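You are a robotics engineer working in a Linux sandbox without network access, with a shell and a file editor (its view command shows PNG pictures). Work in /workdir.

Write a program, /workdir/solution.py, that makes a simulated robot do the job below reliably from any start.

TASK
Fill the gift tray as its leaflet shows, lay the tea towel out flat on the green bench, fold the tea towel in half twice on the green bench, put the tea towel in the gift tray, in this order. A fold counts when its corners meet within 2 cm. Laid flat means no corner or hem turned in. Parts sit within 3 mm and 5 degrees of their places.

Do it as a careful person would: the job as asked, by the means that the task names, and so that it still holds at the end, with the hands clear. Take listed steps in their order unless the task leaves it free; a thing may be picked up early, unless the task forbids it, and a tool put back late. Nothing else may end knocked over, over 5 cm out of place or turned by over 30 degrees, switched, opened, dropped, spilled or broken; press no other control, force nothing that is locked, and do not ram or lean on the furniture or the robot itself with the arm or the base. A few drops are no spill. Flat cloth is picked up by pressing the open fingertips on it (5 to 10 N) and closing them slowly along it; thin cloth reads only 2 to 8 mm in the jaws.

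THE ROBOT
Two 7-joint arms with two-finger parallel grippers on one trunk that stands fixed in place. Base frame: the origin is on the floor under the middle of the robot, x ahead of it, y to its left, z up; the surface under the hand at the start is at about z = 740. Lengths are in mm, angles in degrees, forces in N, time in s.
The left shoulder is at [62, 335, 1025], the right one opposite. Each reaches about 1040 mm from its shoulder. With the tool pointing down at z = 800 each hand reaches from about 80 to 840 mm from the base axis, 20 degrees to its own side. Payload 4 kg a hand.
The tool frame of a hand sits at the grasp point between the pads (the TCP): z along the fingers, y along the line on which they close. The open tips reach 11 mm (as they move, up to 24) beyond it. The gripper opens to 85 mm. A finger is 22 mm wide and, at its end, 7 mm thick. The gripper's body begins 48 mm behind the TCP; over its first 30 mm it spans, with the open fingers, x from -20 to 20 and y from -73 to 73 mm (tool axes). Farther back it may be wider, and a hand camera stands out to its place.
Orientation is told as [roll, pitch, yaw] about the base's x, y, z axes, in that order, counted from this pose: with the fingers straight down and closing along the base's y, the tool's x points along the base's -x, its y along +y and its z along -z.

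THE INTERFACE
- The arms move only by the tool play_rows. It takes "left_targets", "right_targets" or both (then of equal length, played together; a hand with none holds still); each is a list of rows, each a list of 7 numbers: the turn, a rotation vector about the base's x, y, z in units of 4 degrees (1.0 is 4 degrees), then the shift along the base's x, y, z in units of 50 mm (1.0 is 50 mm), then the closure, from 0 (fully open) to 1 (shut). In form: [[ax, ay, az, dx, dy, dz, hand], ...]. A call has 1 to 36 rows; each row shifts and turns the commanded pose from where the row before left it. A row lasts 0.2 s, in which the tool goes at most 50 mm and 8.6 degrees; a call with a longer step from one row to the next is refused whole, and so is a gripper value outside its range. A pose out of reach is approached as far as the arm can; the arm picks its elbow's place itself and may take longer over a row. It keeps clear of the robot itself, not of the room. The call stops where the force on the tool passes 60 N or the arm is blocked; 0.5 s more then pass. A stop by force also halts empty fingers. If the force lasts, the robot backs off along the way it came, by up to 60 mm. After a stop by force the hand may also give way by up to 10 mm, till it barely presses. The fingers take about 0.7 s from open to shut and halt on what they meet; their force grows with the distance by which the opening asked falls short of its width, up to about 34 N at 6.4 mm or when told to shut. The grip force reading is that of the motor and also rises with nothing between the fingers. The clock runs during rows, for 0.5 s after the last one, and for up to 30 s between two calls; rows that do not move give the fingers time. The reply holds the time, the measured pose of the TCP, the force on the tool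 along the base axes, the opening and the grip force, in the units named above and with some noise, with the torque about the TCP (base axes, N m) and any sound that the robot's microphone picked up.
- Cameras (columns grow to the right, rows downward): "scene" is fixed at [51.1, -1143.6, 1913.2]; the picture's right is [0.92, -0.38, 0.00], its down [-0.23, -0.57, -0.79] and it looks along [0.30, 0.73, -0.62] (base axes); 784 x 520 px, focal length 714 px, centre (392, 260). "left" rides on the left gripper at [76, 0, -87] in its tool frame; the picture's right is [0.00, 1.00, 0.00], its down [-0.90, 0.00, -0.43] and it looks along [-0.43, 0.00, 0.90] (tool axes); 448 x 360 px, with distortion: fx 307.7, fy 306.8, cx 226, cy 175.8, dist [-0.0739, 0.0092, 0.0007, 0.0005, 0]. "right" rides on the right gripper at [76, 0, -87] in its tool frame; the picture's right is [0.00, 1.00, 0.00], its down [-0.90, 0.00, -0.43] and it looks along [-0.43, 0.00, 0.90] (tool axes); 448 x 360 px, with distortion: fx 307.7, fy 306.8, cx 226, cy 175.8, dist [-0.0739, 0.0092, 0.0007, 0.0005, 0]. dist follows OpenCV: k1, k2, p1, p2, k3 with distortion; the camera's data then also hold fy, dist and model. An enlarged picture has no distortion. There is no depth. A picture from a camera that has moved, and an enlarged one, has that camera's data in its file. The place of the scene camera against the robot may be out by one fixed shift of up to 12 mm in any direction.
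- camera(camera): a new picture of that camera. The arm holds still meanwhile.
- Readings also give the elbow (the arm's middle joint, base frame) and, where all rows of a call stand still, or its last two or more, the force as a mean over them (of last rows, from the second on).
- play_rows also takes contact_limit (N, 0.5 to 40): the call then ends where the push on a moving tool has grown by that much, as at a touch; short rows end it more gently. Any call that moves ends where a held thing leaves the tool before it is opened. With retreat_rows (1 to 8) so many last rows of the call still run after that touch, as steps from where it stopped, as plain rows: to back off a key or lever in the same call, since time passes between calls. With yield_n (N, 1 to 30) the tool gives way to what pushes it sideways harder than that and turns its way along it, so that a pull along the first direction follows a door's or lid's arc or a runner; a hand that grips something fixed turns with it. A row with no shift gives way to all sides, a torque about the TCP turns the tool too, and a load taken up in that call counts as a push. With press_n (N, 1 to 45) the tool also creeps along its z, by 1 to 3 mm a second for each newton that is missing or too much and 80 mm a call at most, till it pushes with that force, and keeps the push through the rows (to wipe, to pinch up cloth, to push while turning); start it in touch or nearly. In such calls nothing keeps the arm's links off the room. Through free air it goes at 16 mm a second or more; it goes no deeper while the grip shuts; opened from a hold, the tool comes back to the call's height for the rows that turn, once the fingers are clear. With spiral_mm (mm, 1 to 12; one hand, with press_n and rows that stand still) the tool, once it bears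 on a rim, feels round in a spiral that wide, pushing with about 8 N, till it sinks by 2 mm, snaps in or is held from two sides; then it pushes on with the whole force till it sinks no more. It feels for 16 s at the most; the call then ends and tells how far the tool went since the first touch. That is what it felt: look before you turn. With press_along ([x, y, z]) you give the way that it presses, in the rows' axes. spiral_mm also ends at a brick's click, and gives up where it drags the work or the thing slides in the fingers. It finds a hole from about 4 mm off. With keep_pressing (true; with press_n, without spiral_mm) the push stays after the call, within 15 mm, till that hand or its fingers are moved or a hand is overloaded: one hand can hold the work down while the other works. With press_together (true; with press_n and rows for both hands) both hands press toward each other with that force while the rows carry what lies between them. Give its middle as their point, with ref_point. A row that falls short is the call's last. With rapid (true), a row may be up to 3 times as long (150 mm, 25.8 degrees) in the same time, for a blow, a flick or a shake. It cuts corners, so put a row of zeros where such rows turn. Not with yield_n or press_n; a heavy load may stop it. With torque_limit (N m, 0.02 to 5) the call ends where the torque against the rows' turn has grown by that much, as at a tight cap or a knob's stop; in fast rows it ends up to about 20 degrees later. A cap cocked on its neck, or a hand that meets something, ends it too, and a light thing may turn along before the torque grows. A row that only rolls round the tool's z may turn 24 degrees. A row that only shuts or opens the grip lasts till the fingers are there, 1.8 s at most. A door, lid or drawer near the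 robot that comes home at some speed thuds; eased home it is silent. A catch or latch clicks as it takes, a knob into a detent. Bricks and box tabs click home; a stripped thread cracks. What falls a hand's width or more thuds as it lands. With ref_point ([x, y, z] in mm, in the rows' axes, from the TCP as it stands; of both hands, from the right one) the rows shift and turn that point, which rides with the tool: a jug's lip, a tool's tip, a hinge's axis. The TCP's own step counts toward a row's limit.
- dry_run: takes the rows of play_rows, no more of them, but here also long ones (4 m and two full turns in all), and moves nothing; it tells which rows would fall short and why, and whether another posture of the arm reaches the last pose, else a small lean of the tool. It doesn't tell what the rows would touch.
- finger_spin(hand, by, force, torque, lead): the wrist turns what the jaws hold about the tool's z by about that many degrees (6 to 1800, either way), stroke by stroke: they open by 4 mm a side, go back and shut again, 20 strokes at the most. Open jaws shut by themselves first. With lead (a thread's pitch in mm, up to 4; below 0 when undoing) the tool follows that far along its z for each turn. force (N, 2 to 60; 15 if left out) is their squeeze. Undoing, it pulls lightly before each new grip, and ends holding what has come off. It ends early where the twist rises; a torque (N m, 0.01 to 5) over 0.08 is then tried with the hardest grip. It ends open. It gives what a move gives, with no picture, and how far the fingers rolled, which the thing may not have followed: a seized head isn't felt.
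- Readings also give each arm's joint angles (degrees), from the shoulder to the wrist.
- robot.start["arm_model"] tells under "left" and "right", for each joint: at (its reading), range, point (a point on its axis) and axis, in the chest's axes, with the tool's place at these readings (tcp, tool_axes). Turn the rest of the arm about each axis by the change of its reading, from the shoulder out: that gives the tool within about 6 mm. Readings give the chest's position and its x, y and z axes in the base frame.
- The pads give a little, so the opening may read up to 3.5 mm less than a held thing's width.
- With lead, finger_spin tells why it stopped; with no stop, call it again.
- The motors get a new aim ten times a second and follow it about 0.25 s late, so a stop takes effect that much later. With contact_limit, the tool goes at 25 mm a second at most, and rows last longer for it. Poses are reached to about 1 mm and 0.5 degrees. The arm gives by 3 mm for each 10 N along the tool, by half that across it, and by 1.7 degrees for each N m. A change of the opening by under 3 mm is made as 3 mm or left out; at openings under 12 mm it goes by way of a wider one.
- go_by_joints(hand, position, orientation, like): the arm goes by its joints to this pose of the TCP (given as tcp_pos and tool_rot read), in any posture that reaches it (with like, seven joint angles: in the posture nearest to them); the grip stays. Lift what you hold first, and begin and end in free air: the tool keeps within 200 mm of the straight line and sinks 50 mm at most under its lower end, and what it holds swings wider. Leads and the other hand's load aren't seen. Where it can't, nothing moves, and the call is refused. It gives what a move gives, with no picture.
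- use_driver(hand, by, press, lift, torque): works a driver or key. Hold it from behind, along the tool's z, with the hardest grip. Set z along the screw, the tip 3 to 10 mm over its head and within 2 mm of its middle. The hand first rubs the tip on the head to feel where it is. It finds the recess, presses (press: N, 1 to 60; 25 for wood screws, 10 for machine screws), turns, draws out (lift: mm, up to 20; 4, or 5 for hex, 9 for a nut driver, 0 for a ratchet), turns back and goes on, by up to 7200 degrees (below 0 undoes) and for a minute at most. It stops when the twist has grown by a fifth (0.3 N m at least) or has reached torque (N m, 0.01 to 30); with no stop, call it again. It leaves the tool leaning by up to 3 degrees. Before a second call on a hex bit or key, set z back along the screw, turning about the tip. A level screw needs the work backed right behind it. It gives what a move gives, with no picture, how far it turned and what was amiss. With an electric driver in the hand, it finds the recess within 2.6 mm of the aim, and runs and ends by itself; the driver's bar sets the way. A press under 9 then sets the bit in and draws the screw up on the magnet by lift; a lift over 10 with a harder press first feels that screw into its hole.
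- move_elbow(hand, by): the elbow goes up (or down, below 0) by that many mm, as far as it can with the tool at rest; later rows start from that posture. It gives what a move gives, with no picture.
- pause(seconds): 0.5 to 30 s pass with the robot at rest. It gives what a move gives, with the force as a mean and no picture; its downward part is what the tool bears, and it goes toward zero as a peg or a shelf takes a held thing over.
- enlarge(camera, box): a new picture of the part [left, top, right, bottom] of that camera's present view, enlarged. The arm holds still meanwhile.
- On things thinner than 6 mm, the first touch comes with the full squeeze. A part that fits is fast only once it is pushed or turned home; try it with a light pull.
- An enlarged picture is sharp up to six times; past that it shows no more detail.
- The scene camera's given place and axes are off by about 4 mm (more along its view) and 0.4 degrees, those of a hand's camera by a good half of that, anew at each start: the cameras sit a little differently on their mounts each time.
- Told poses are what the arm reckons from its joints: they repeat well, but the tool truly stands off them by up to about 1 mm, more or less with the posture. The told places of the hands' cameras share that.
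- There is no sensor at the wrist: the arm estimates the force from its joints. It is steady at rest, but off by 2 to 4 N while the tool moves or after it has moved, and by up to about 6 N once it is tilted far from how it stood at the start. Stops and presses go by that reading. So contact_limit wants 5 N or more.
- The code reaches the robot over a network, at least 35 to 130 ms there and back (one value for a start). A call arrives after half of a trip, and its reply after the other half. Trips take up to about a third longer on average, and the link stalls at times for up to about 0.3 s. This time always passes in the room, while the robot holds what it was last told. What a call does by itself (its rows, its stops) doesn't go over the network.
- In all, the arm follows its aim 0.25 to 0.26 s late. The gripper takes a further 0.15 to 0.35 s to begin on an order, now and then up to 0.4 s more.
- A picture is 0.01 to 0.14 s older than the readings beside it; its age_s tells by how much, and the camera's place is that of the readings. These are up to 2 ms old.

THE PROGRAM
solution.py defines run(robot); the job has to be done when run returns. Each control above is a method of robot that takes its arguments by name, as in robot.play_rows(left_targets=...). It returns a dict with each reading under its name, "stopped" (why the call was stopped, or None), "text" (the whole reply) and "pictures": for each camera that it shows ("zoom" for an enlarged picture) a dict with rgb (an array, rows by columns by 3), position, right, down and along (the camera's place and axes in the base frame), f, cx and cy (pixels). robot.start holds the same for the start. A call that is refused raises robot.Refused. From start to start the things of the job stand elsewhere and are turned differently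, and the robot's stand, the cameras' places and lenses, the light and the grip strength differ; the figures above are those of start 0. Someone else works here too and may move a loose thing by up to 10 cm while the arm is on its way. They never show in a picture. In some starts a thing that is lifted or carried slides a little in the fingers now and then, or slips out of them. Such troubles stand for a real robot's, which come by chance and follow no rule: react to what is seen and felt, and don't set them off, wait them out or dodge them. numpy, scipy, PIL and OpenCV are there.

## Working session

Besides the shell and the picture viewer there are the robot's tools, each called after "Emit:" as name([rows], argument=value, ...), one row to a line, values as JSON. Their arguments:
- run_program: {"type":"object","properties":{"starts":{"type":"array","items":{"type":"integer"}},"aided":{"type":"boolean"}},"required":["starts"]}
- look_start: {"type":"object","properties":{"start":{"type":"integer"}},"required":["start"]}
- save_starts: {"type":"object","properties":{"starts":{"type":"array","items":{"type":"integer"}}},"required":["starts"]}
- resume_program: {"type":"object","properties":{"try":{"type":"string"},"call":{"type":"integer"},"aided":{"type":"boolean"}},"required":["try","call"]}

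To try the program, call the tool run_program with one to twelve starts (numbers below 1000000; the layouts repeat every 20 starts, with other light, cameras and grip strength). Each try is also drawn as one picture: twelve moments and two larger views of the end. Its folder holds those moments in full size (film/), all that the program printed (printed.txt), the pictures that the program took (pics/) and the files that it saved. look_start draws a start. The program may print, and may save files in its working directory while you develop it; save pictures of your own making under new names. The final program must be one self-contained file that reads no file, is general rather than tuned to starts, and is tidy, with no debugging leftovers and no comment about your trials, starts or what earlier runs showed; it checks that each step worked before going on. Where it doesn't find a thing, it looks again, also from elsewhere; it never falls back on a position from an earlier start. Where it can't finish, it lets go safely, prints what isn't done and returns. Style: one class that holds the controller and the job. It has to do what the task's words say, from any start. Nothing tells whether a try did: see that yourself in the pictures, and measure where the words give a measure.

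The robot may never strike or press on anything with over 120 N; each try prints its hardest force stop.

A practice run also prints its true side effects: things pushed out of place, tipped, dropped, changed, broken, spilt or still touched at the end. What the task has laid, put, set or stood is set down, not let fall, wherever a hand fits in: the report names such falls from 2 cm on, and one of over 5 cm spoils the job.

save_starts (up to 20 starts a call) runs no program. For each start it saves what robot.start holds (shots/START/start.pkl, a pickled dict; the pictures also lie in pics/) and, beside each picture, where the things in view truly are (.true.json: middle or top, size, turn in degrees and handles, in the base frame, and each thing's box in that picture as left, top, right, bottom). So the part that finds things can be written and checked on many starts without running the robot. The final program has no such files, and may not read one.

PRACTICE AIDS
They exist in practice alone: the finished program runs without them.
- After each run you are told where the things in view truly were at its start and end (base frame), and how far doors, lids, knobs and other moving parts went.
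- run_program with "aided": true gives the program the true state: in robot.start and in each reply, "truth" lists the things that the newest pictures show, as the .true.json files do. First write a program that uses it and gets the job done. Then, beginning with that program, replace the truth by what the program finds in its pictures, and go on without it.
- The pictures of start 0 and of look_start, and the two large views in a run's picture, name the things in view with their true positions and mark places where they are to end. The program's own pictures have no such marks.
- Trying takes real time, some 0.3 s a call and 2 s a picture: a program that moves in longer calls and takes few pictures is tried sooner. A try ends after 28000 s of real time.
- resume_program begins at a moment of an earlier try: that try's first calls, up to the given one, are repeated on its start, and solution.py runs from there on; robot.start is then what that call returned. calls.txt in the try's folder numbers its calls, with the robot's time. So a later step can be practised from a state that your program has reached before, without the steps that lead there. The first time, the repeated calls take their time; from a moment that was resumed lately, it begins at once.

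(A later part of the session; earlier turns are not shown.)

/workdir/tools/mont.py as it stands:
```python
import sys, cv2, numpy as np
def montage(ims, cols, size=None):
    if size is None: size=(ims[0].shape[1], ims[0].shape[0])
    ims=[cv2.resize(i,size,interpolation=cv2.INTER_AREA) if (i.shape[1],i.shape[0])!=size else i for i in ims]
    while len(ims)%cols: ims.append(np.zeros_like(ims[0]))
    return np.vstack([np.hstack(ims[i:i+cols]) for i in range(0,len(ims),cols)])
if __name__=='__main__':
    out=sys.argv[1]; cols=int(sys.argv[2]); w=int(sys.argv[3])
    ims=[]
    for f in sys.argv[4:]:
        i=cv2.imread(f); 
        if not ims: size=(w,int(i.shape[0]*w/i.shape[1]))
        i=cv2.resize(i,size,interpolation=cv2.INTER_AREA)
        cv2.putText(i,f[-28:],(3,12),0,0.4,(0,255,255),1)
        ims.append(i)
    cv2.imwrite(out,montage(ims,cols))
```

```bash
cd /workdir && python3 - <<'E'
import re,glob,json,numpy as np
np.set_printoptions(suppress=True,linewidth=200)
# fold 1: top minus bottom at left and right, through the steps
for d in sorted(glob.glob('runs/090_*')):
    st=None; rows=[]; top=None
    for l in open(d+'/log.txt'):
        if not l.startswith('# R '): continue
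        w=l[4:].strip()
        if w.startswith('STATE'):
            st=w.split()[4]
            if st in('0','1','-1') and rows: print(d[-3:],' | '.join(rows)); rows=[]
            continue
        m=re.search(r'TRUE (\[\[.*?\]\])',w)
        if not m: continue
        c=np.array(json.loads(m[1])); tag=w.split()[0]
        if st=='0' and tag=='pinched':
            o=np.argsort(-c[:,1]); top=list(o[:2]); P=re.search(r'\[[^\]]*\]',w)[0]; rows=[P]
        if st in('0','s1') and tag in('down','free','lifted') and top is not None:
            t=sorted(top,key=lambda i:-c[i,1]); s=''
            for i in t:
                b=3-i; s+=' '+str((c[i]-c[b]).tolist()).replace(' ','')
            rows.append(tag[0]+s+ (f' b{c[3-t[0],0]},{c[3-t[1],0]}'))
E
grep -h 'R folded? 1' runs/090_start{150,162,156,173,148,152}/log.txt | awk '!s[$0]++' | cut -c14-
```

```text
144 [2.8, 2.0] | d [24,2,-6] [24,10,29] b379,377 | f [2,1,0] [-3,9,12] b357,371 | l [3,2,0] [-9,9,9] b353,353 | l [-6,-3,0] [-9,8,9] b354,356
145 [0.0, 1.9]
145 [2.3, 2.7] | d [32,-6,7] [28,8,7] b381,384 | f [22,-5,2] [-3,6,1] b380,384 | l [21,-6,2] [-4,4,2] b380,380 | l [-6,-3,1] [-5,4,2] b381,381
148 [2.1, 2.1] | d [34,-9,16] [26,22,23] b359,365 | f [28,-2,16] [12,22,21] b358,365 | l [28,-2,15] [-2,17,9] b358,362 | l [5,1,13] [-3,10,9] b351,369
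150 [1.6, 1.9] | d [26,-8,19] [16,3,-9] b366,395 | f [17,-1,9] [8,5,-4] b364,396 | l [17,-1,9] [-19,8,-4] b363,377 | l [8,-2,9] [-19,8,-5] b371,376 | l [8,-2,9] [-16,10,-3] b371,358 | l [1,-5,8] [-16,9,-4] b370,360
152 [1.9, 1.9] | d [17,-14,1] [25,16,31] b367,367 | f [12,-8,2] [-2,14,7] b367,360 | l [12,-8,2] [-3,11,4] b367,356 | l [13,-1,8] [-3,11,4] b364,354
155 [2.3, 2.3] | d [27,-13,4] [18,15,12] b380,391 | f [17,-5,2] [8,17,12] b374,392 | l [17,-5,3] [-4,11,5] b374,377 | l [3,2,1] [-4,11,5] b376,379
156 [1.7, 2.5] | d [28,-14,20] [21,7,6] b394,404 | f [10,-1,15] [7,15,3] b390,406 | l [10,-1,16] [-21,29,1] b388,410 | l [2,4,10] [-20,25,0] b388,409
156 [1.7, 2.5] | d [35,-9,19] [20,9,6] b380,398 | f [24,-5,12] [3,13,11] b373,398 | l [24,-5,12] [-4,13,9] b373,396 | l [6,-15,25] [-6,10,9] b337,387
160 [2.3, 2.3] | d [32,1,6] [30,8,6] b374,375 | f [2,0,5] [18,6,3] b374,375 | l [2,0,5] [-4,8,1] b374,375 | l [2,5,1] [-3,8,2] b372,375
162 [2.9, 2.0] | d [27,-14,1] [23,11,6] b379,364 | f [11,-2,2] [25,14,7] b377,362 | l [-24,-17,0] [19,17,1] b377,360 | l [-41,-23,0] [19,16,1] b372,359 | l [-40,-24,0] [14,10,1] b372,358 | l [-41,-22,0] [13,9,1] b354,358
173 [3.0, 1.5] | d [28,-9,4] [28,11,18] b394,398 | f [15,-1,2] [13,14,2] b392,399 | l [16,-2,2] [-16,21,4] b395,390 | l [11,-2,1] [-19,18,2] b349,389
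 [294. 216. 298. 214.] gaps [2. 2. 3. 9.] 1.012 [0.99, 0.97, 0.99, 0.8]
 [294. 214. 294. 212.] gaps [ 6.  3. 12. 17.] 1.008 [0.99, 0.99, 1.0, 0.96]
 [295. 214. 294. 210.] gaps [ 5.  1. 13. 17.] 1.007 [1.0, 1.0, 1.0, 0.96]
 [295. 201. 299. 207.] gaps [1. 4. 7. 0.] 1.013 [0.86, 0.99, 0.98, 0.81]
 [294. 223. 300. 204.] gaps [19.  4.  7.  4.] 1.013 [0.98, 0.99, 0.97, 0.99]
 [297. 228. 296. 205.] gaps [18.  4.  5.  9.] 1.009 [0.98, 0.99, 0.96, 0.99]
 [302. 216. 295. 206.] gaps [9. 2. 7. 2.] 1.01 [0.92, 0.99, 0.98, 0.76]
 [297. 214. 291. 210.] gaps [ 4.  1. 12.  9.] 1.01 [0.99, 0.99, 0.99, 0.92]
 [295. 216. 302. 211.] gaps [5. 4. 4. 3.] 1.012 [0.94, 0.98, 0.99, 0.92]
 [294. 206. 291. 210.] gaps [13.  1.  6.  3.] 1.012 [0.97, 0.99, 0.97, 0.99]
 [298. 214. 301. 201.] gaps [7. 3. 7. 0.] 1.012 [0.93, 1.0, 0.99, 0.69]
 [300. 213. 293. 212.] gaps [ 6.  4. 13.  8.] 1.007 [0.98, 1.0, 0.99, 0.99]
 [301. 219. 300. 212.] gaps [6. 4. 2. 1.] 1.015 [0.96, 0.98, 0.98, 0.87]
 [302. 214. 292. 212.] gaps [8. 1. 4. 2.] 1.013 [1.0, 0.99, 0.99, 0.99]
 [295. 212. 301. 207.] gaps [2. 2. 3. 1.] 1.014 [0.95, 1.0, 1.0, 0.96]
 [299. 215. 297. 212.] gaps [5. 1. 3. 2.] 1.014 [0.88, 1.0, 1.0, 0.99]
```

```bash
cd /workdir && ls runs/090_start173 | grep jpg | sed -n '50,95p' | tr '\n' ' '; cat > tools/pick.py <<'E'
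#!/usr/bin/env python3
"""pick.py RUN START FROM_STATE_INDEX(count of that state) STATE tag:idx,... -> files after the n-th given state"""
import sys,re
run,start,state,nth,spec=sys.argv[1:6]
d=f'runs/{run}_start{start}'; n=0; on=False; files=[]
for l in open(d+'/log.txt'):
    if l.startswith('# R STATE') and not on and l.split()[6]==state:
        n+=1; on=n==int(nth)
    if on and l.startswith('# saved'): files.append(l.split()[2])
out=[]
for s in spec.split(','):
    t,i=s.split(':'); f=[x for x in files if x.endswith('_'+t)]
    if int(i)<len(f): out.append(f'{d}/{f[int(i)]}.jpg')
print(' '.join(out))
E
F=""; for s in 156 173 150 162; do F="$F $(python3 tools/pick.py 090 $s 0 1 corner:1,down:1,free:1,pinned:0,lifted:0,shape:1)"; done; python3 tools/mont.py view/a.png 6 320 $F
```

```text
051_ironed.jpg 052_ironed.jpg 053_shape.jpg 054_corner.jpg 055_corner.jpg 056_pinched.jpg 057_pinched.jpg 058_corner.jpg 059_corner.jpg 060_corner.jpg 061_corner.jpg 062_down.jpg 063_down.jpg 064_free.jpg 065_free.jpg 066_shape.jpg 067_pinned.jpg 068_lifted.jpg 069_pinned.jpg 070_lifted.jpg 071_shape.jpg 072_corner.jpg 073_corner.jpg 074_pinched.jpg 075_pinched.jpg 076_corner.jpg 077_corner.jpg 078_corner.jpg 079_corner.jpg 080_down.jpg 081_down.jpg 082_free.jpg 083_free.jpg 084_shape.jpg 085_pinned.jpg 086_lifted.jpg 087_pinned.jpg 088_lifted.jpg 089_shape.jpg 090_corner.jpg 091_pinched.jpg 092_corner.jpg 093_packet.jpg 094_down.jpg 095_free.jpg 096_drawn.jpg 
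```

View /workdir/view/a.png

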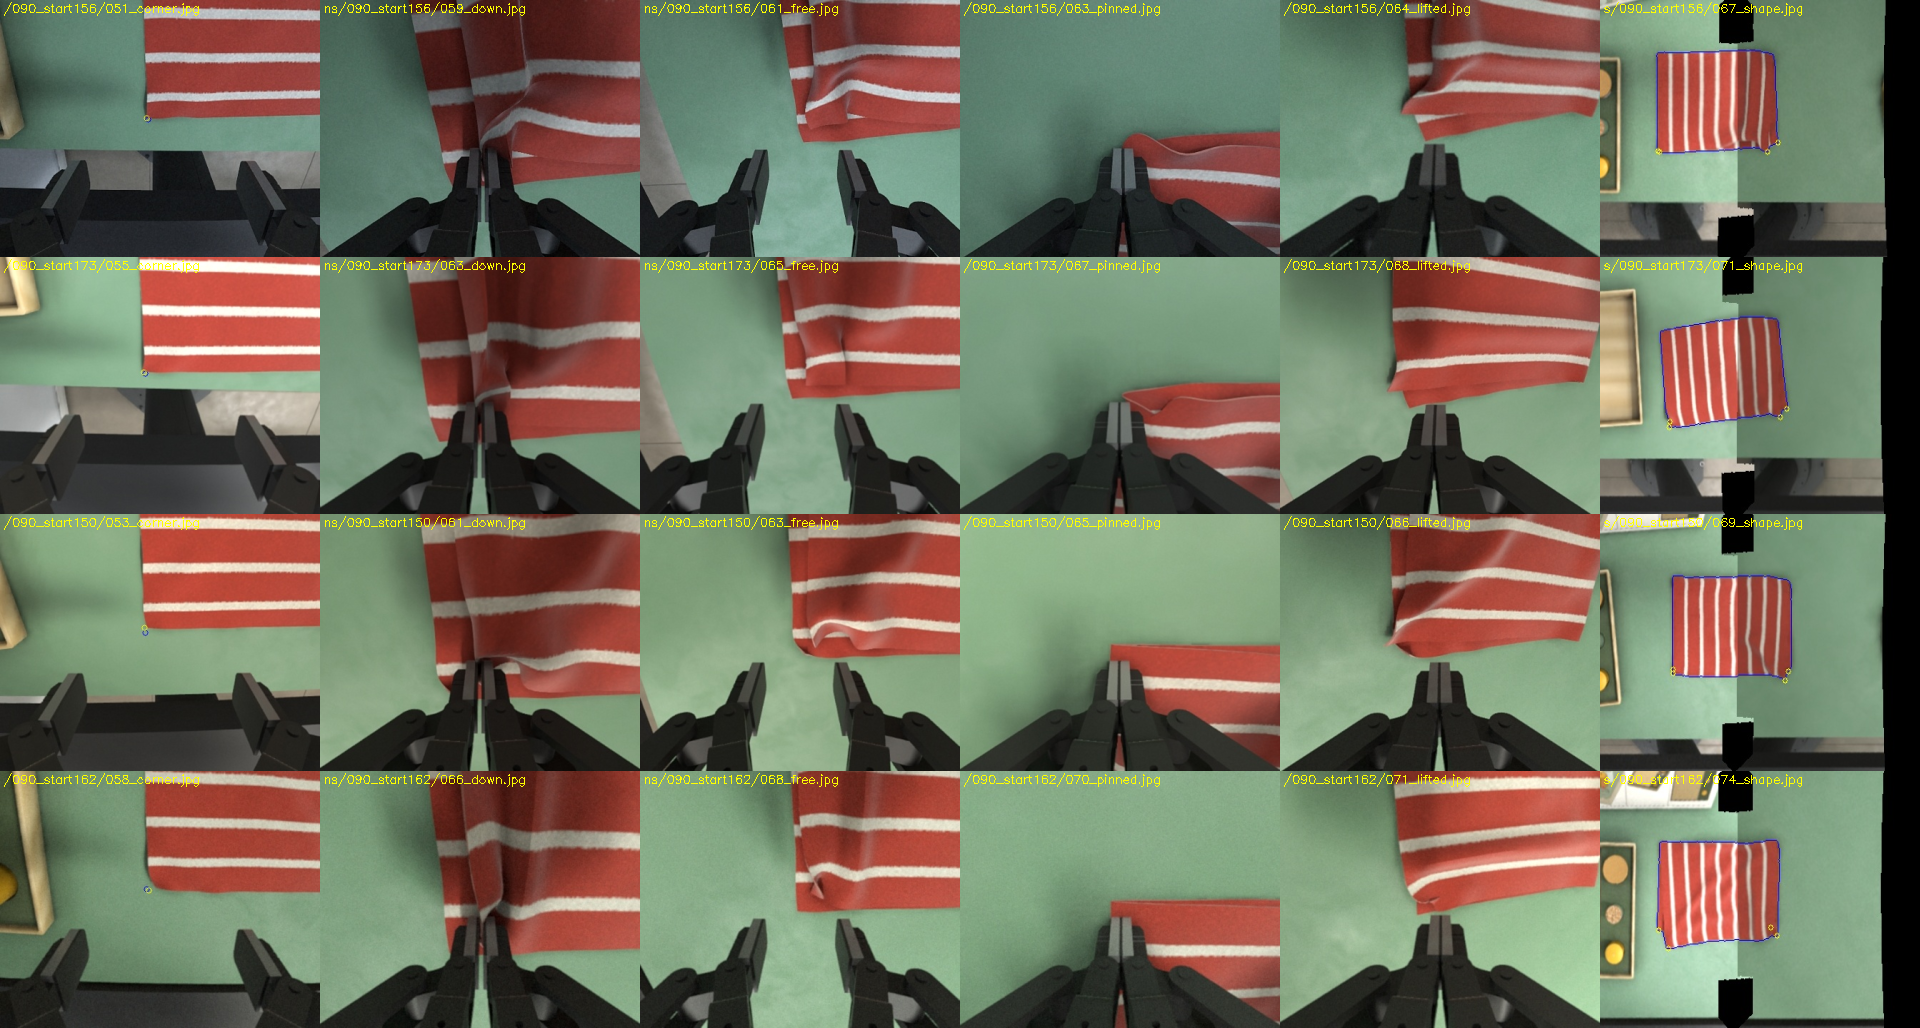

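```bash
cd /workdir && cat > tools/layers.py <<'E'
#!/usr/bin/env python3
"""layers.py RUN: corners of layers 2,3,4 relative to layer 1 through fold 2 and the transfer"""
import sys,re,glob,json,numpy as np
for d in sorted(glob.glob(f'runs/{sys.argv[1]}_*')):
    st=None; L=None
    for l in open(d+'/log.txt'):
        if not l.startswith('# R '): continue
        w=l[4:].strip()
        if w.startswith('STATE'):
            st=w.split()[4]
            if st=='1': print(d[-3:])
            continue
        m=re.search(r'TRUE (\[\[.*?\]\])',w)
        if w.startswith('behind') and st=='2': print('      behind',w.split()[1])
        if not m: continue
        c=np.array(json.loads(m[1])); tag=w.split()[0]
        if st=='0' and tag=='pinched':
            o=np.argsort(-c[:,1]); top=list(o[:2])
        if st=='0' and tag=='free':
            t=sorted(top,key=lambda i:-c[i,1]); L=[3-t[0],t[0],t[1],3-t[1]]
        if L is None: continue
        f=lambda v:'('+','.join(f'{x:3d}' for x in v)+')'
        P=re.search(r'\[[^\]]*\]',w)[0] if tag=='pinched' else ''
        if st=='1' and tag=='pinched': print('   1 pinched',f(c[L[0]]),f(c[L[1]]-c[L[0]]),' L3-L4',f(c[L[2]]-c[L[3]]),P); continue
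        if st in('1','s2','2') and tag in('down','free','lifted','pinched','packet','drawn'):
            print('  ',st.ljust(2),tag.ljust(7),f(c[L[0]]),*[f(c[k]-c[L[0]]) for k in L[1:]],P)
E
python3 tools/layers.py 090; grep -h 'R folded? 2' runs/090_start{144,145,148,152,155,156,160,173}/log.txt | awk '!s[$0]++' | cut -c14-
```

```text
144
   1 pinched (352,115,745) ( -6, -2,  1)  L3-L4 ( -5, -1, 21) [14.0, 7.6]
   1  down    (350,119,746) ( -5, -1,  0) (  1,-42, 31) (  9,-50, 12) 
   1  free    (350,120,744) ( -5, -1,  1) ( -6, -4,  7) (  0,-15, 17) 
   s2 lifted  (341,135,744) ( -4, -3,  0) ( -4, -6,  7) (  4,-14, 16) 
   s2 lifted  (361,188,741) ( -4,  0,  0) ( -5,  0,  8) (  1,  0, 17) 
   2  pinched (414,188,743) ( -1,  2,  7) ( -1, -1,  9) ( -2, -3, 16) [9.7]
      behind 0
   2  packet  (534,192,1001) (  1,  1,  9) (  1, -2, 11) (  2, -5, 18) 
   2  down    (391,415,753) (  0,  2,  6) ( -1, -1,  8) ( -2, -4, 15) 
   2  free    (353,418,745) ( -7,  0,  0) (-14, -5,  3) (-21, -8, 19) 
   2  drawn   (362,423,745) ( -5, -1,  1) ( -6, -6,  4) ( -2, -8, 13) 
145
   1 pinched (384,118,741) ( -5, -3,  2)  L3-L4 ( -3, -1, 10) [14.1, 6.5]
   1  down    (386,123,741) ( -5, -2,  2) ( 11,-50, 69) (  1,-65, 39) 
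   1  free    (386,123,741) ( -5, -2,  2) (  1, -2, 12) (  9,-34, 30) 
   s2 lifted  (381,133,741) ( -4, -3,  2) (  2, -1, 11) ( 15,-30, 30) 
   s2 lifted  (413,200,741) ( -6,  0,  2) (  1,  0, 11) (  6,-26, 32) 
   2  pinched (463,187,743) ( -3,  0, -2) ( -5,  3,  7) (  3,-41, 42) [15.6]
      behind 0
   2  packet  (585,170,1003) ( -6, -9, -7) ( -9, -3,  6) (  6,-44, 43) 
   2  down    (532,292,745) ( -1, 94,  4) (-108,140,  1) (-92,103, 42) 
   2  free    (532,292,745) ( -1, 94,  4) (-159,120,  4) (-119, 99, 31) 
   2  drawn   (543,285,757) ( 12, 97,-12) (-141,134, -9) (-126,110, 18) 
148
   1 pinched (349,117,741) (  6,  0, 14)  L3-L4 (  2,  0, 35) [3.3, 6.3]
   1  down    (347,112,741) (  8,  0, 16) ( 10,-23, 45) (  9,-39, 14) 
   1  free    (348,112,741) (  3,  4,  4) (  3,  5,  6) (  5,-13, 26) 
   s2 lifted  (343,129,741) (  3,  5,  4) (  3,  5,  6) (  7,-11, 25) 
   s2 lifted  (366,182,741) (  3, -1,  2) (  4, -1,  4) (  5,-13, 39) 
   2  pinched (425,172,741) ( -1,  0,  6) (  0,  5, 22) ( -5,-13, 37) [15.3]
      behind 0
   2  packet  (535,158,990) (  1,  0,  8) ( 17, -3, 32) ( 12,-21, 47) 
   2  down    (364,388,746) (  3,  0,  3) ( 17,  3, 27) ( 11,-15, 40) 
   2  free    (355,389,745) ( -6,  1,  0) (  6,  4, 12) ( -6, -8, 31) 
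   2  drawn   (359,397,745) (  0,  2,  3) ( 17,  4,  2) (  5, -8, 23) 
152
   1 pinched (358,118,741) ( 11, -1,  8)  L3-L4 ( 12, -1, 32) [4.0, 6.4]
   1  down    (358,126,741) ( 12, -1,  8) ( 17,-37, 70) (  4,-51, 41) 
   1  free    (358,126,741) ( 12, -1,  9) (  9,  4, 16) (  4,-10, 33) 
   s2 lifted  (351,132,741) ( 11,  4,  9) (  8,  7, 16) (  8, -8, 33) 
   s2 lifted  (381,214,741) ( 11, -1,  9) ( 10,  4, 16) (  4, -8, 32) 
   2  pinched (436,200,741) (  6,  0,  7) (  3, 12, 19) (  3,  6, 24) [8.0]
      behind 0
   2  packet  (556,187,997) (  5,  4, 10) (  8, 15, 24) (  9,  9, 29) 
   2  down    (301,464,747) (  4,  2,  9) (  2, 14, 23) (  2,  8, 28) 
   2  free    (298,461,745) (-16, 11,  0) (-35, 19,  0) (-56,  8,  8) 
   2  drawn   (326,448,745) (-36, 28,  0) (-47, 34, 11) (-53, 22, 26) 
155
   1 pinched (374, 87,741) (  2,  1,  1)  L3-L4 (-17,  0, 18) [3.6, 6.9]
   1  down    (371, 91,741) (  3,  2,  1) (  4,-23, 47) ( 21,-32, 31) 
   1  free    (372, 91,741) (  2,  3,  1) (  0,  5,  3) ( 12, -4, 10) 
   s2 lifted  (368, 99,741) (  2,  3,  1) ( -2,  5,  3) ( 11, -1,  7) 
   s2 lifted  (390,161,741) (  3,  2,  0) (  1,  2,  3) ( 17,  5, 20) 
   2  pinched (405,132,742) (  2,  4,  0) (  1,  5,  3) ( 56,-27, 36) [32.3]
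156
   1 pinched (388,124,741) (  3,  4, 10)  L3-L4 (-15,  0, 18) [2.8, 5.6]
   1  down    (405,127,741) (  3,  3,  9) (  1,-60, 67) ( 15,-68, 52) 
   1  free    (405,127,741) (  3,  3,  9) ( 11,-85, 25) ( 23,-87,  7) 
   s2 lifted  (401,128,741) (  3,  4,  9) ( 36,-72, 20) ( 50,-76,  6) 
   s2 lifted  (423,210,741) (  4,  2,  9) (  6,-78,  7) ( 19,-103,  7) 
   s2 lifted  (424,213,741) (  4,  2,  9) (  9,-79,  8) ( 21,-103,  7) 
   s2 lifted  (417,219,741) (  3,  6,  8) ( 18,  2, 20) ( 22,-106,  7) 
156
   1 pinched (334,140,744) (  1,-13, 22)  L3-L4 ( -3, -2, 37) [3.1, 5.6]
   1  down    (334,143,744) ( -1,-11, 18) (  9,-36, 60) ( 17,-51, 28) 
   1  free    (334,143,743) ( -9, -6,  7) ( -6,  5,  5) (  4, -8, 23) 
   s2 lifted  (327,156,743) ( -7, -8,  6) ( -7,  3,  5) (  5, -7, 22) 
   s2 lifted  (343,228,742) (-10, -3,  9) ( -7,  0,  8) (  2, -9, 29) 
   2  pinched (395,220,757) ( -1, -2, -1) ( -3,  4, -2) ( -4,  3,  5) [7.6]
      behind 0
   2  packet  (516,223,1015) ( -1, -3, -1) ( -3,  3, -1) ( -1,  2,  6) 
   2  down    (390,450,760) ( -1, -3,  2) ( -3,  3,  1) ( -3,  2,  8) 
   2  free    (379,455,755) (-17, -3,-10) (-24,  4, -6) (-28,  0, -1) 
   2  drawn   (406,457,755) (-29, -2, -9) (-30,  3, -8) (-33, -2, -3) 
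160
   1 pinched (374,108,741) (  3,  5,  1)  L3-L4 (  2, -5, 17) [8.1, 6.1]
   1  down    (374,108,741) (  3,  4,  1) (  4,-45, 40) (  3,-48, 18) 
   1  free    (374,108,741) (  4,  4,  1) (  1,  4,  9) (  1, -6, 19) 
   s2 lifted  (372,117,741) (  3,  5,  1) (  1,  4,  9) (  3, -4, 18) 
   s2 lifted  (374,126,741) (  3,  6,  1) (  1,  6,  7) (  5,  4, 12) 
   2  pinched (434,123,741) (  8, 13, 13) ( -1, 13, 16) ( -2, 11, 17) [10.7]
      behind 0
   2  packet  (552,140,1001) ( 11, 15, 12) (  2, 13, 19) (  1, 10, 20) 
   2  down    (366,451,751) ( 16, 15,  8) (  4, 15, 13) (  3, 12, 13) 
   2  free    (360,458,745) (-16,  9,  2) (-37,  4,  1) (-42,  4,  7) 
   2  drawn   (373,459,745) (-23,  3,  0) (-29,  6, 13) (-28,  3, 21) 
173
   1 pinched (347, 97,741) ( 10, -2,  1)  L3-L4 (-26, -2, 15) [3.3, 3.7]
   1  down    (344, 91,741) ( 10,  2,  2) (  7,-21, 41) ( 35,-25, 30) 
   1  free    (345, 92,741) (  4,  2,  1) (  3,  7, 15) ( 22, -1, 11) 
   s2 lifted  (342,106,741) (  3,  2,  1) (  1,  7, 15) ( 21,  3, 11) 
   s2 lifted  (353,173,741) (  0, -2,  2) (  0,  0,  8) ( 20, -2, 11) 
   2  pinched (412,175,746) (  1,  2, 11) ( -4,  2, 20) ( -8,-13, 34) [7.8]
      behind 0
   2  packet  (530,184,1005) (  3,  1, 11) (  3,  2, 19) (  4,-13, 36) 
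   2  down    (427,324,750) (  0,  1, 12) ( -3,  2, 19) ( -7,-13, 36) 
   2  free    (404,331,745) ( -2, -4,  0) (-26, -1,  9) (-26,-14, 11) 
   2  drawn   (428,338,745) (-16, -1,  0) (-15,  0,  6) (-13,-13,  5) 
 [148. 213. 147. 216.] gaps [2. 3. 4. 2.] 1.024 [0.96, 0.99, 0.99, 0.99]
 [136. 216. 155. 211.] gaps [3. 2. 4. 5.] 1.021 [0.99, 0.99, 0.99, 0.98]
 [149. 211. 147. 216.] gaps [1. 2. 5. 3.] 1.022 [0.97, 0.96, 0.98, 1.0]
 [155. 211. 143. 215.] gaps [13.  2.  4.  1.] 1.016 [0.97, 0.98, 0.99, 1.0]
 [148. 212. 147. 217.] gaps [4. 3. 3. 0.] 1.021 [0.98, 0.99, 1.0, 1.0]
 [138. 209. 155. 219.] gaps [ 5. 12.  4.  0.] 1.017 [0.98, 0.99, 1.0, 0.99]
 [149. 215. 148. 217.] gaps [3. 6. 3. 1.] 1.02 [0.95, 1.0, 1.0, 1.0]
 [152. 215. 146. 216.] gaps [6. 5. 2. 2.] 1.02 [0.96, 1.0, 1.0, 1.0]
 [148. 213. 146. 218.] gaps [2. 1. 2. 1.] 1.024 [0.97, 0.99, 0.99, 1.0]
 [146. 213. 148. 215.] gaps [18.  4.  4.  1.] 1.008 [0.97, 1.0, 0.99, 0.99]
 [139. 208. 151. 219.] gaps [21.  5.  3.  3.] 0.998 [0.41, 1.0, 0.99, 0.95]
 [148. 213. 147. 222.] gaps [3. 1. 6. 3.] 1.021 [0.99, 0.99, 0.95, 0.97]
 [146. 206. 152. 223.] gaps [3. 6. 9. 4.] 1.021 [0.92, 0.87, 0.76, 0.92]
 [163. 208. 152. 211.] gaps [8. 9. 6. 1.] 1.014 [0.87, 0.71, 0.78, 0.92]
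 [152. 219. 145. 215.] gaps [4. 6. 5. 3.] 1.018 [0.96, 0.98, 0.98, 0.99]
 [153. 219. 149. 212.] gaps [4. 2. 6. 3.] 1.019 [0.99, 0.98, 0.99, 0.99]
 [151. 214. 145. 214.] gaps [3. 2. 2. 1.] 1.023 [0.99, 0.99, 0.99, 1.0]
 [149. 210. 149. 215.] gaps [5. 2. 3. 1.] 1.022 [0.98, 0.99, 0.99, 0.99]
 [152. 216. 142. 218.] gaps [5. 6. 3. 1.] 1.019 [0.94, 0.98, 0.99, 0.99]
 [143. 216. 152. 211.] gaps [4. 5. 6. 3.] 1.019 [0.98, 0.99, 0.99, 0.99]
```

```bash
cd /workdir; wc -l dev/*.py; cat dev/10_head.py
```

```text
    83 dev/10_head.py
   172 dev/20_arms.py
   289 dev/30_see.py
    90 dev/40_room.py
   234 dev/50_fill.py
   136 dev/60_towel.py
   496 dev/70_cloth.py
    53 dev/base0.py
   131 dev/dbg.py
   294 dev/dbg_old.py
  1978 total
"""Fill the gift tray, then spread the tea towel, fold it twice and lay it in the tray.

Lengths are in mm and angles in degrees, in the robot's base frame. A hand's attitude is
(yaw, tilt, lean): a turn about the vertical, about the line on which the fingers close and
across that line. All seeing is done with the cameras on the hands.
"""
import contextlib
import itertools
from collections import namedtuple

import cv2
import numpy as np
from scipy import ndimage, optimize
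from scipy.spatial.transform import Rotation

JOBS = ("fill the gift tray", "lay the tea towel out flat", "fold the tea towel twice", "put the tea towel in the tray")

BENCH = 740.0
HANDS = ("left", "right")
SIDE = {"left": 1.0, "right": -1.0}
SHOULDER = {"left": np.array([62.0, 335.0, 1025.0]), "right": np.array([62.0, -335.0, 1025.0])}
CAMERA = np.array([76.0, 0.0, -87.0])  # in the tool frame
CAMERA_PITCH = 25.5
WRIST = 309.0  # from the TCP back to the wrist's bend
FULL_OPENING = 85.0
TIP_FRONT = 8.7  # where the camera sees the fingertips' rounded front edge, along the tool's x
HOME = {  # position, attitude and joint angles
    "left": ((450.0, 240.0, 1110.0), (90.0, 0.0, 0.0), (22.0, 11.0, 12.0, 84.0, -2.0, 85.0, 77.0)),
    "right": ((470.0, -170.0, 1110.0), (-90.0, 0.0, 0.0), (24.0, 16.0, 0.0, 78.0, 0.0, 86.0, 66.0)),
}
DOWN = np.diag([-1.0, 1.0, -1.0])
UP = np.array([0.0, 0.0, 1.0])
AHEAD = np.array([1.0, 0.0])
PRESS = {"press_n": 8, "press_along": [0.0, 0.0, -1.0]}
LIGHT_PRESS = {**PRESS, "press_n": 6}
PIN = {**PRESS, "press_n": 18, "keep_pressing": True}

# The map of the bench: cell [i, j] lies at MAP_ORIGIN + CELL * (i, j).
MAP_ORIGIN, MAP_SHAPE, CELL = np.array([140.0, -720.0]), (430, 690), 2.0

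# A tint is (log red/green, log blue/green) less that of the bench.
WOOD = (0.38, -0.08)

# rings: (radius, depth under the top) of the edges seen from above; grip: how far the
# fingertips come down the side; spot: radius and depth of the patch that has the tint.
Part = namedtuple("Part", "radius height grip rings tint spot")
PARTS = {
    "tin": Part(25.0, 42.0, 19.0, ((25.0, 0.0),), (0.26, 0.10), (22.0, 3.0)),
    "lid": Part(28.5, 12.0, 9.0, ((28.0, 0.3),), (0.50, -0.30), (26.0, 0.0)),
    "jar": Part(17.0, 58.0, 24.0, ((17.0, 0.3), (14.5, 0.3)), (0.85, 0.14), (9.0, 12.0)),
    "cork": Part(16.5, 22.0, 9.0, ((16.2, 0.3), (16.5, 11.0)), (0.45, -0.12), (14.0, 3.0)),
    "votive": Part(20.0, 40.0, 21.0, ((20.0, 0.0),), (0.46, -0.82), (18.0, 10.0)),
}

# The tray's first axis points from its middle to the insert with the wells.
TRAY_HALF, TRAY_HEIGHT, TRAY_FLOOR, INSERT_TOP, INSERT_EDGE = 140.0, 30.0, 4.0, 22.0, 60.0
WELLS = {"tin": ((97.0, 81.0), 26.3), "jar": ((97.0, -4.5), 17.7), "votive": ((97.0, -85.0), 21.2)}
CHAMFER = 1.6
COMPARTMENT = (-38.0, 0.0), (188.0, 264.0)  # the free room beside the insert: middle and size

# The leaflet's steps: a part, the well it goes to, and for a closure the part that it is pressed on.
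STEPS = (("tin", "tin", None), ("lid", "tin", "tin"), ("jar", "jar", None), ("cork", "jar", "jar"), ("votive", "votive", None))
SEAT = {"tin": 8.0, "lid": 41.0, "jar": 8.0, "cork": 56.0, "votive": 8.0}  # each part's foot over the bench when it is home

LENGTH, WIDTH = 434.0, 290.0  # the towel
DIAGONAL_TRAIL = 305.0  # a towel that is dragged by a corner trails at least this far behind the hand
# The towel's outline after 0, 1 and 2 folds: its least and its greatest size across and along x, and how blunt a corner may be.
OUTLINES = (((423.0, 280.0), (446.0, 301.0), 11.0), ((281.0, 204.0), (308.0, 230.0), 15.0), ((125.0, 200.0), (165.0, 238.0), 26.0))
INSET = 24.0  # how far from a corner the towel is held
# For one and for two layers: how far the held side is laid onward and toward the left hand, as bends take up cloth.
OVERLAY = {1: (8.0, 3.0), 2: (3.0, 0.0)}
LAYER = 2.0  # the cloth's thickness

# Smoothing after the first and the second fold: the pin stands this far in from the fold, and the stroke begins a gap from the pin.
Stroke = namedtuple("Stroke", "thickness inset gap pin_lean end_lean")
STROKES = {1: Stroke(2 * LAYER, 7.0, 122.0, 0.0, 20.0), 2: Stroke(4 * LAYER, 20.0, 58.0, 18.0, 6.0)}

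# corners: near left, far left, far right, near right; left and ahead: the ways that its sides run.
Shape = namedtuple("Shape", "mask points stripes corners left ahead")
# A pinch this far in from a corner; the fingers stand this wide open and close along across. With no depth, the
# corner's tip lies between them. Else one finger starts on the bench and the other this deep in from a hem.
# The hand rolls so much toward the cloth, and has its camera outward (1) or inward (-1) if there is room.
Grip = namedtuple("Grip", "corner outward inset across width depth roll camera", defaults=(0.0, 0.0, 1.0))
```

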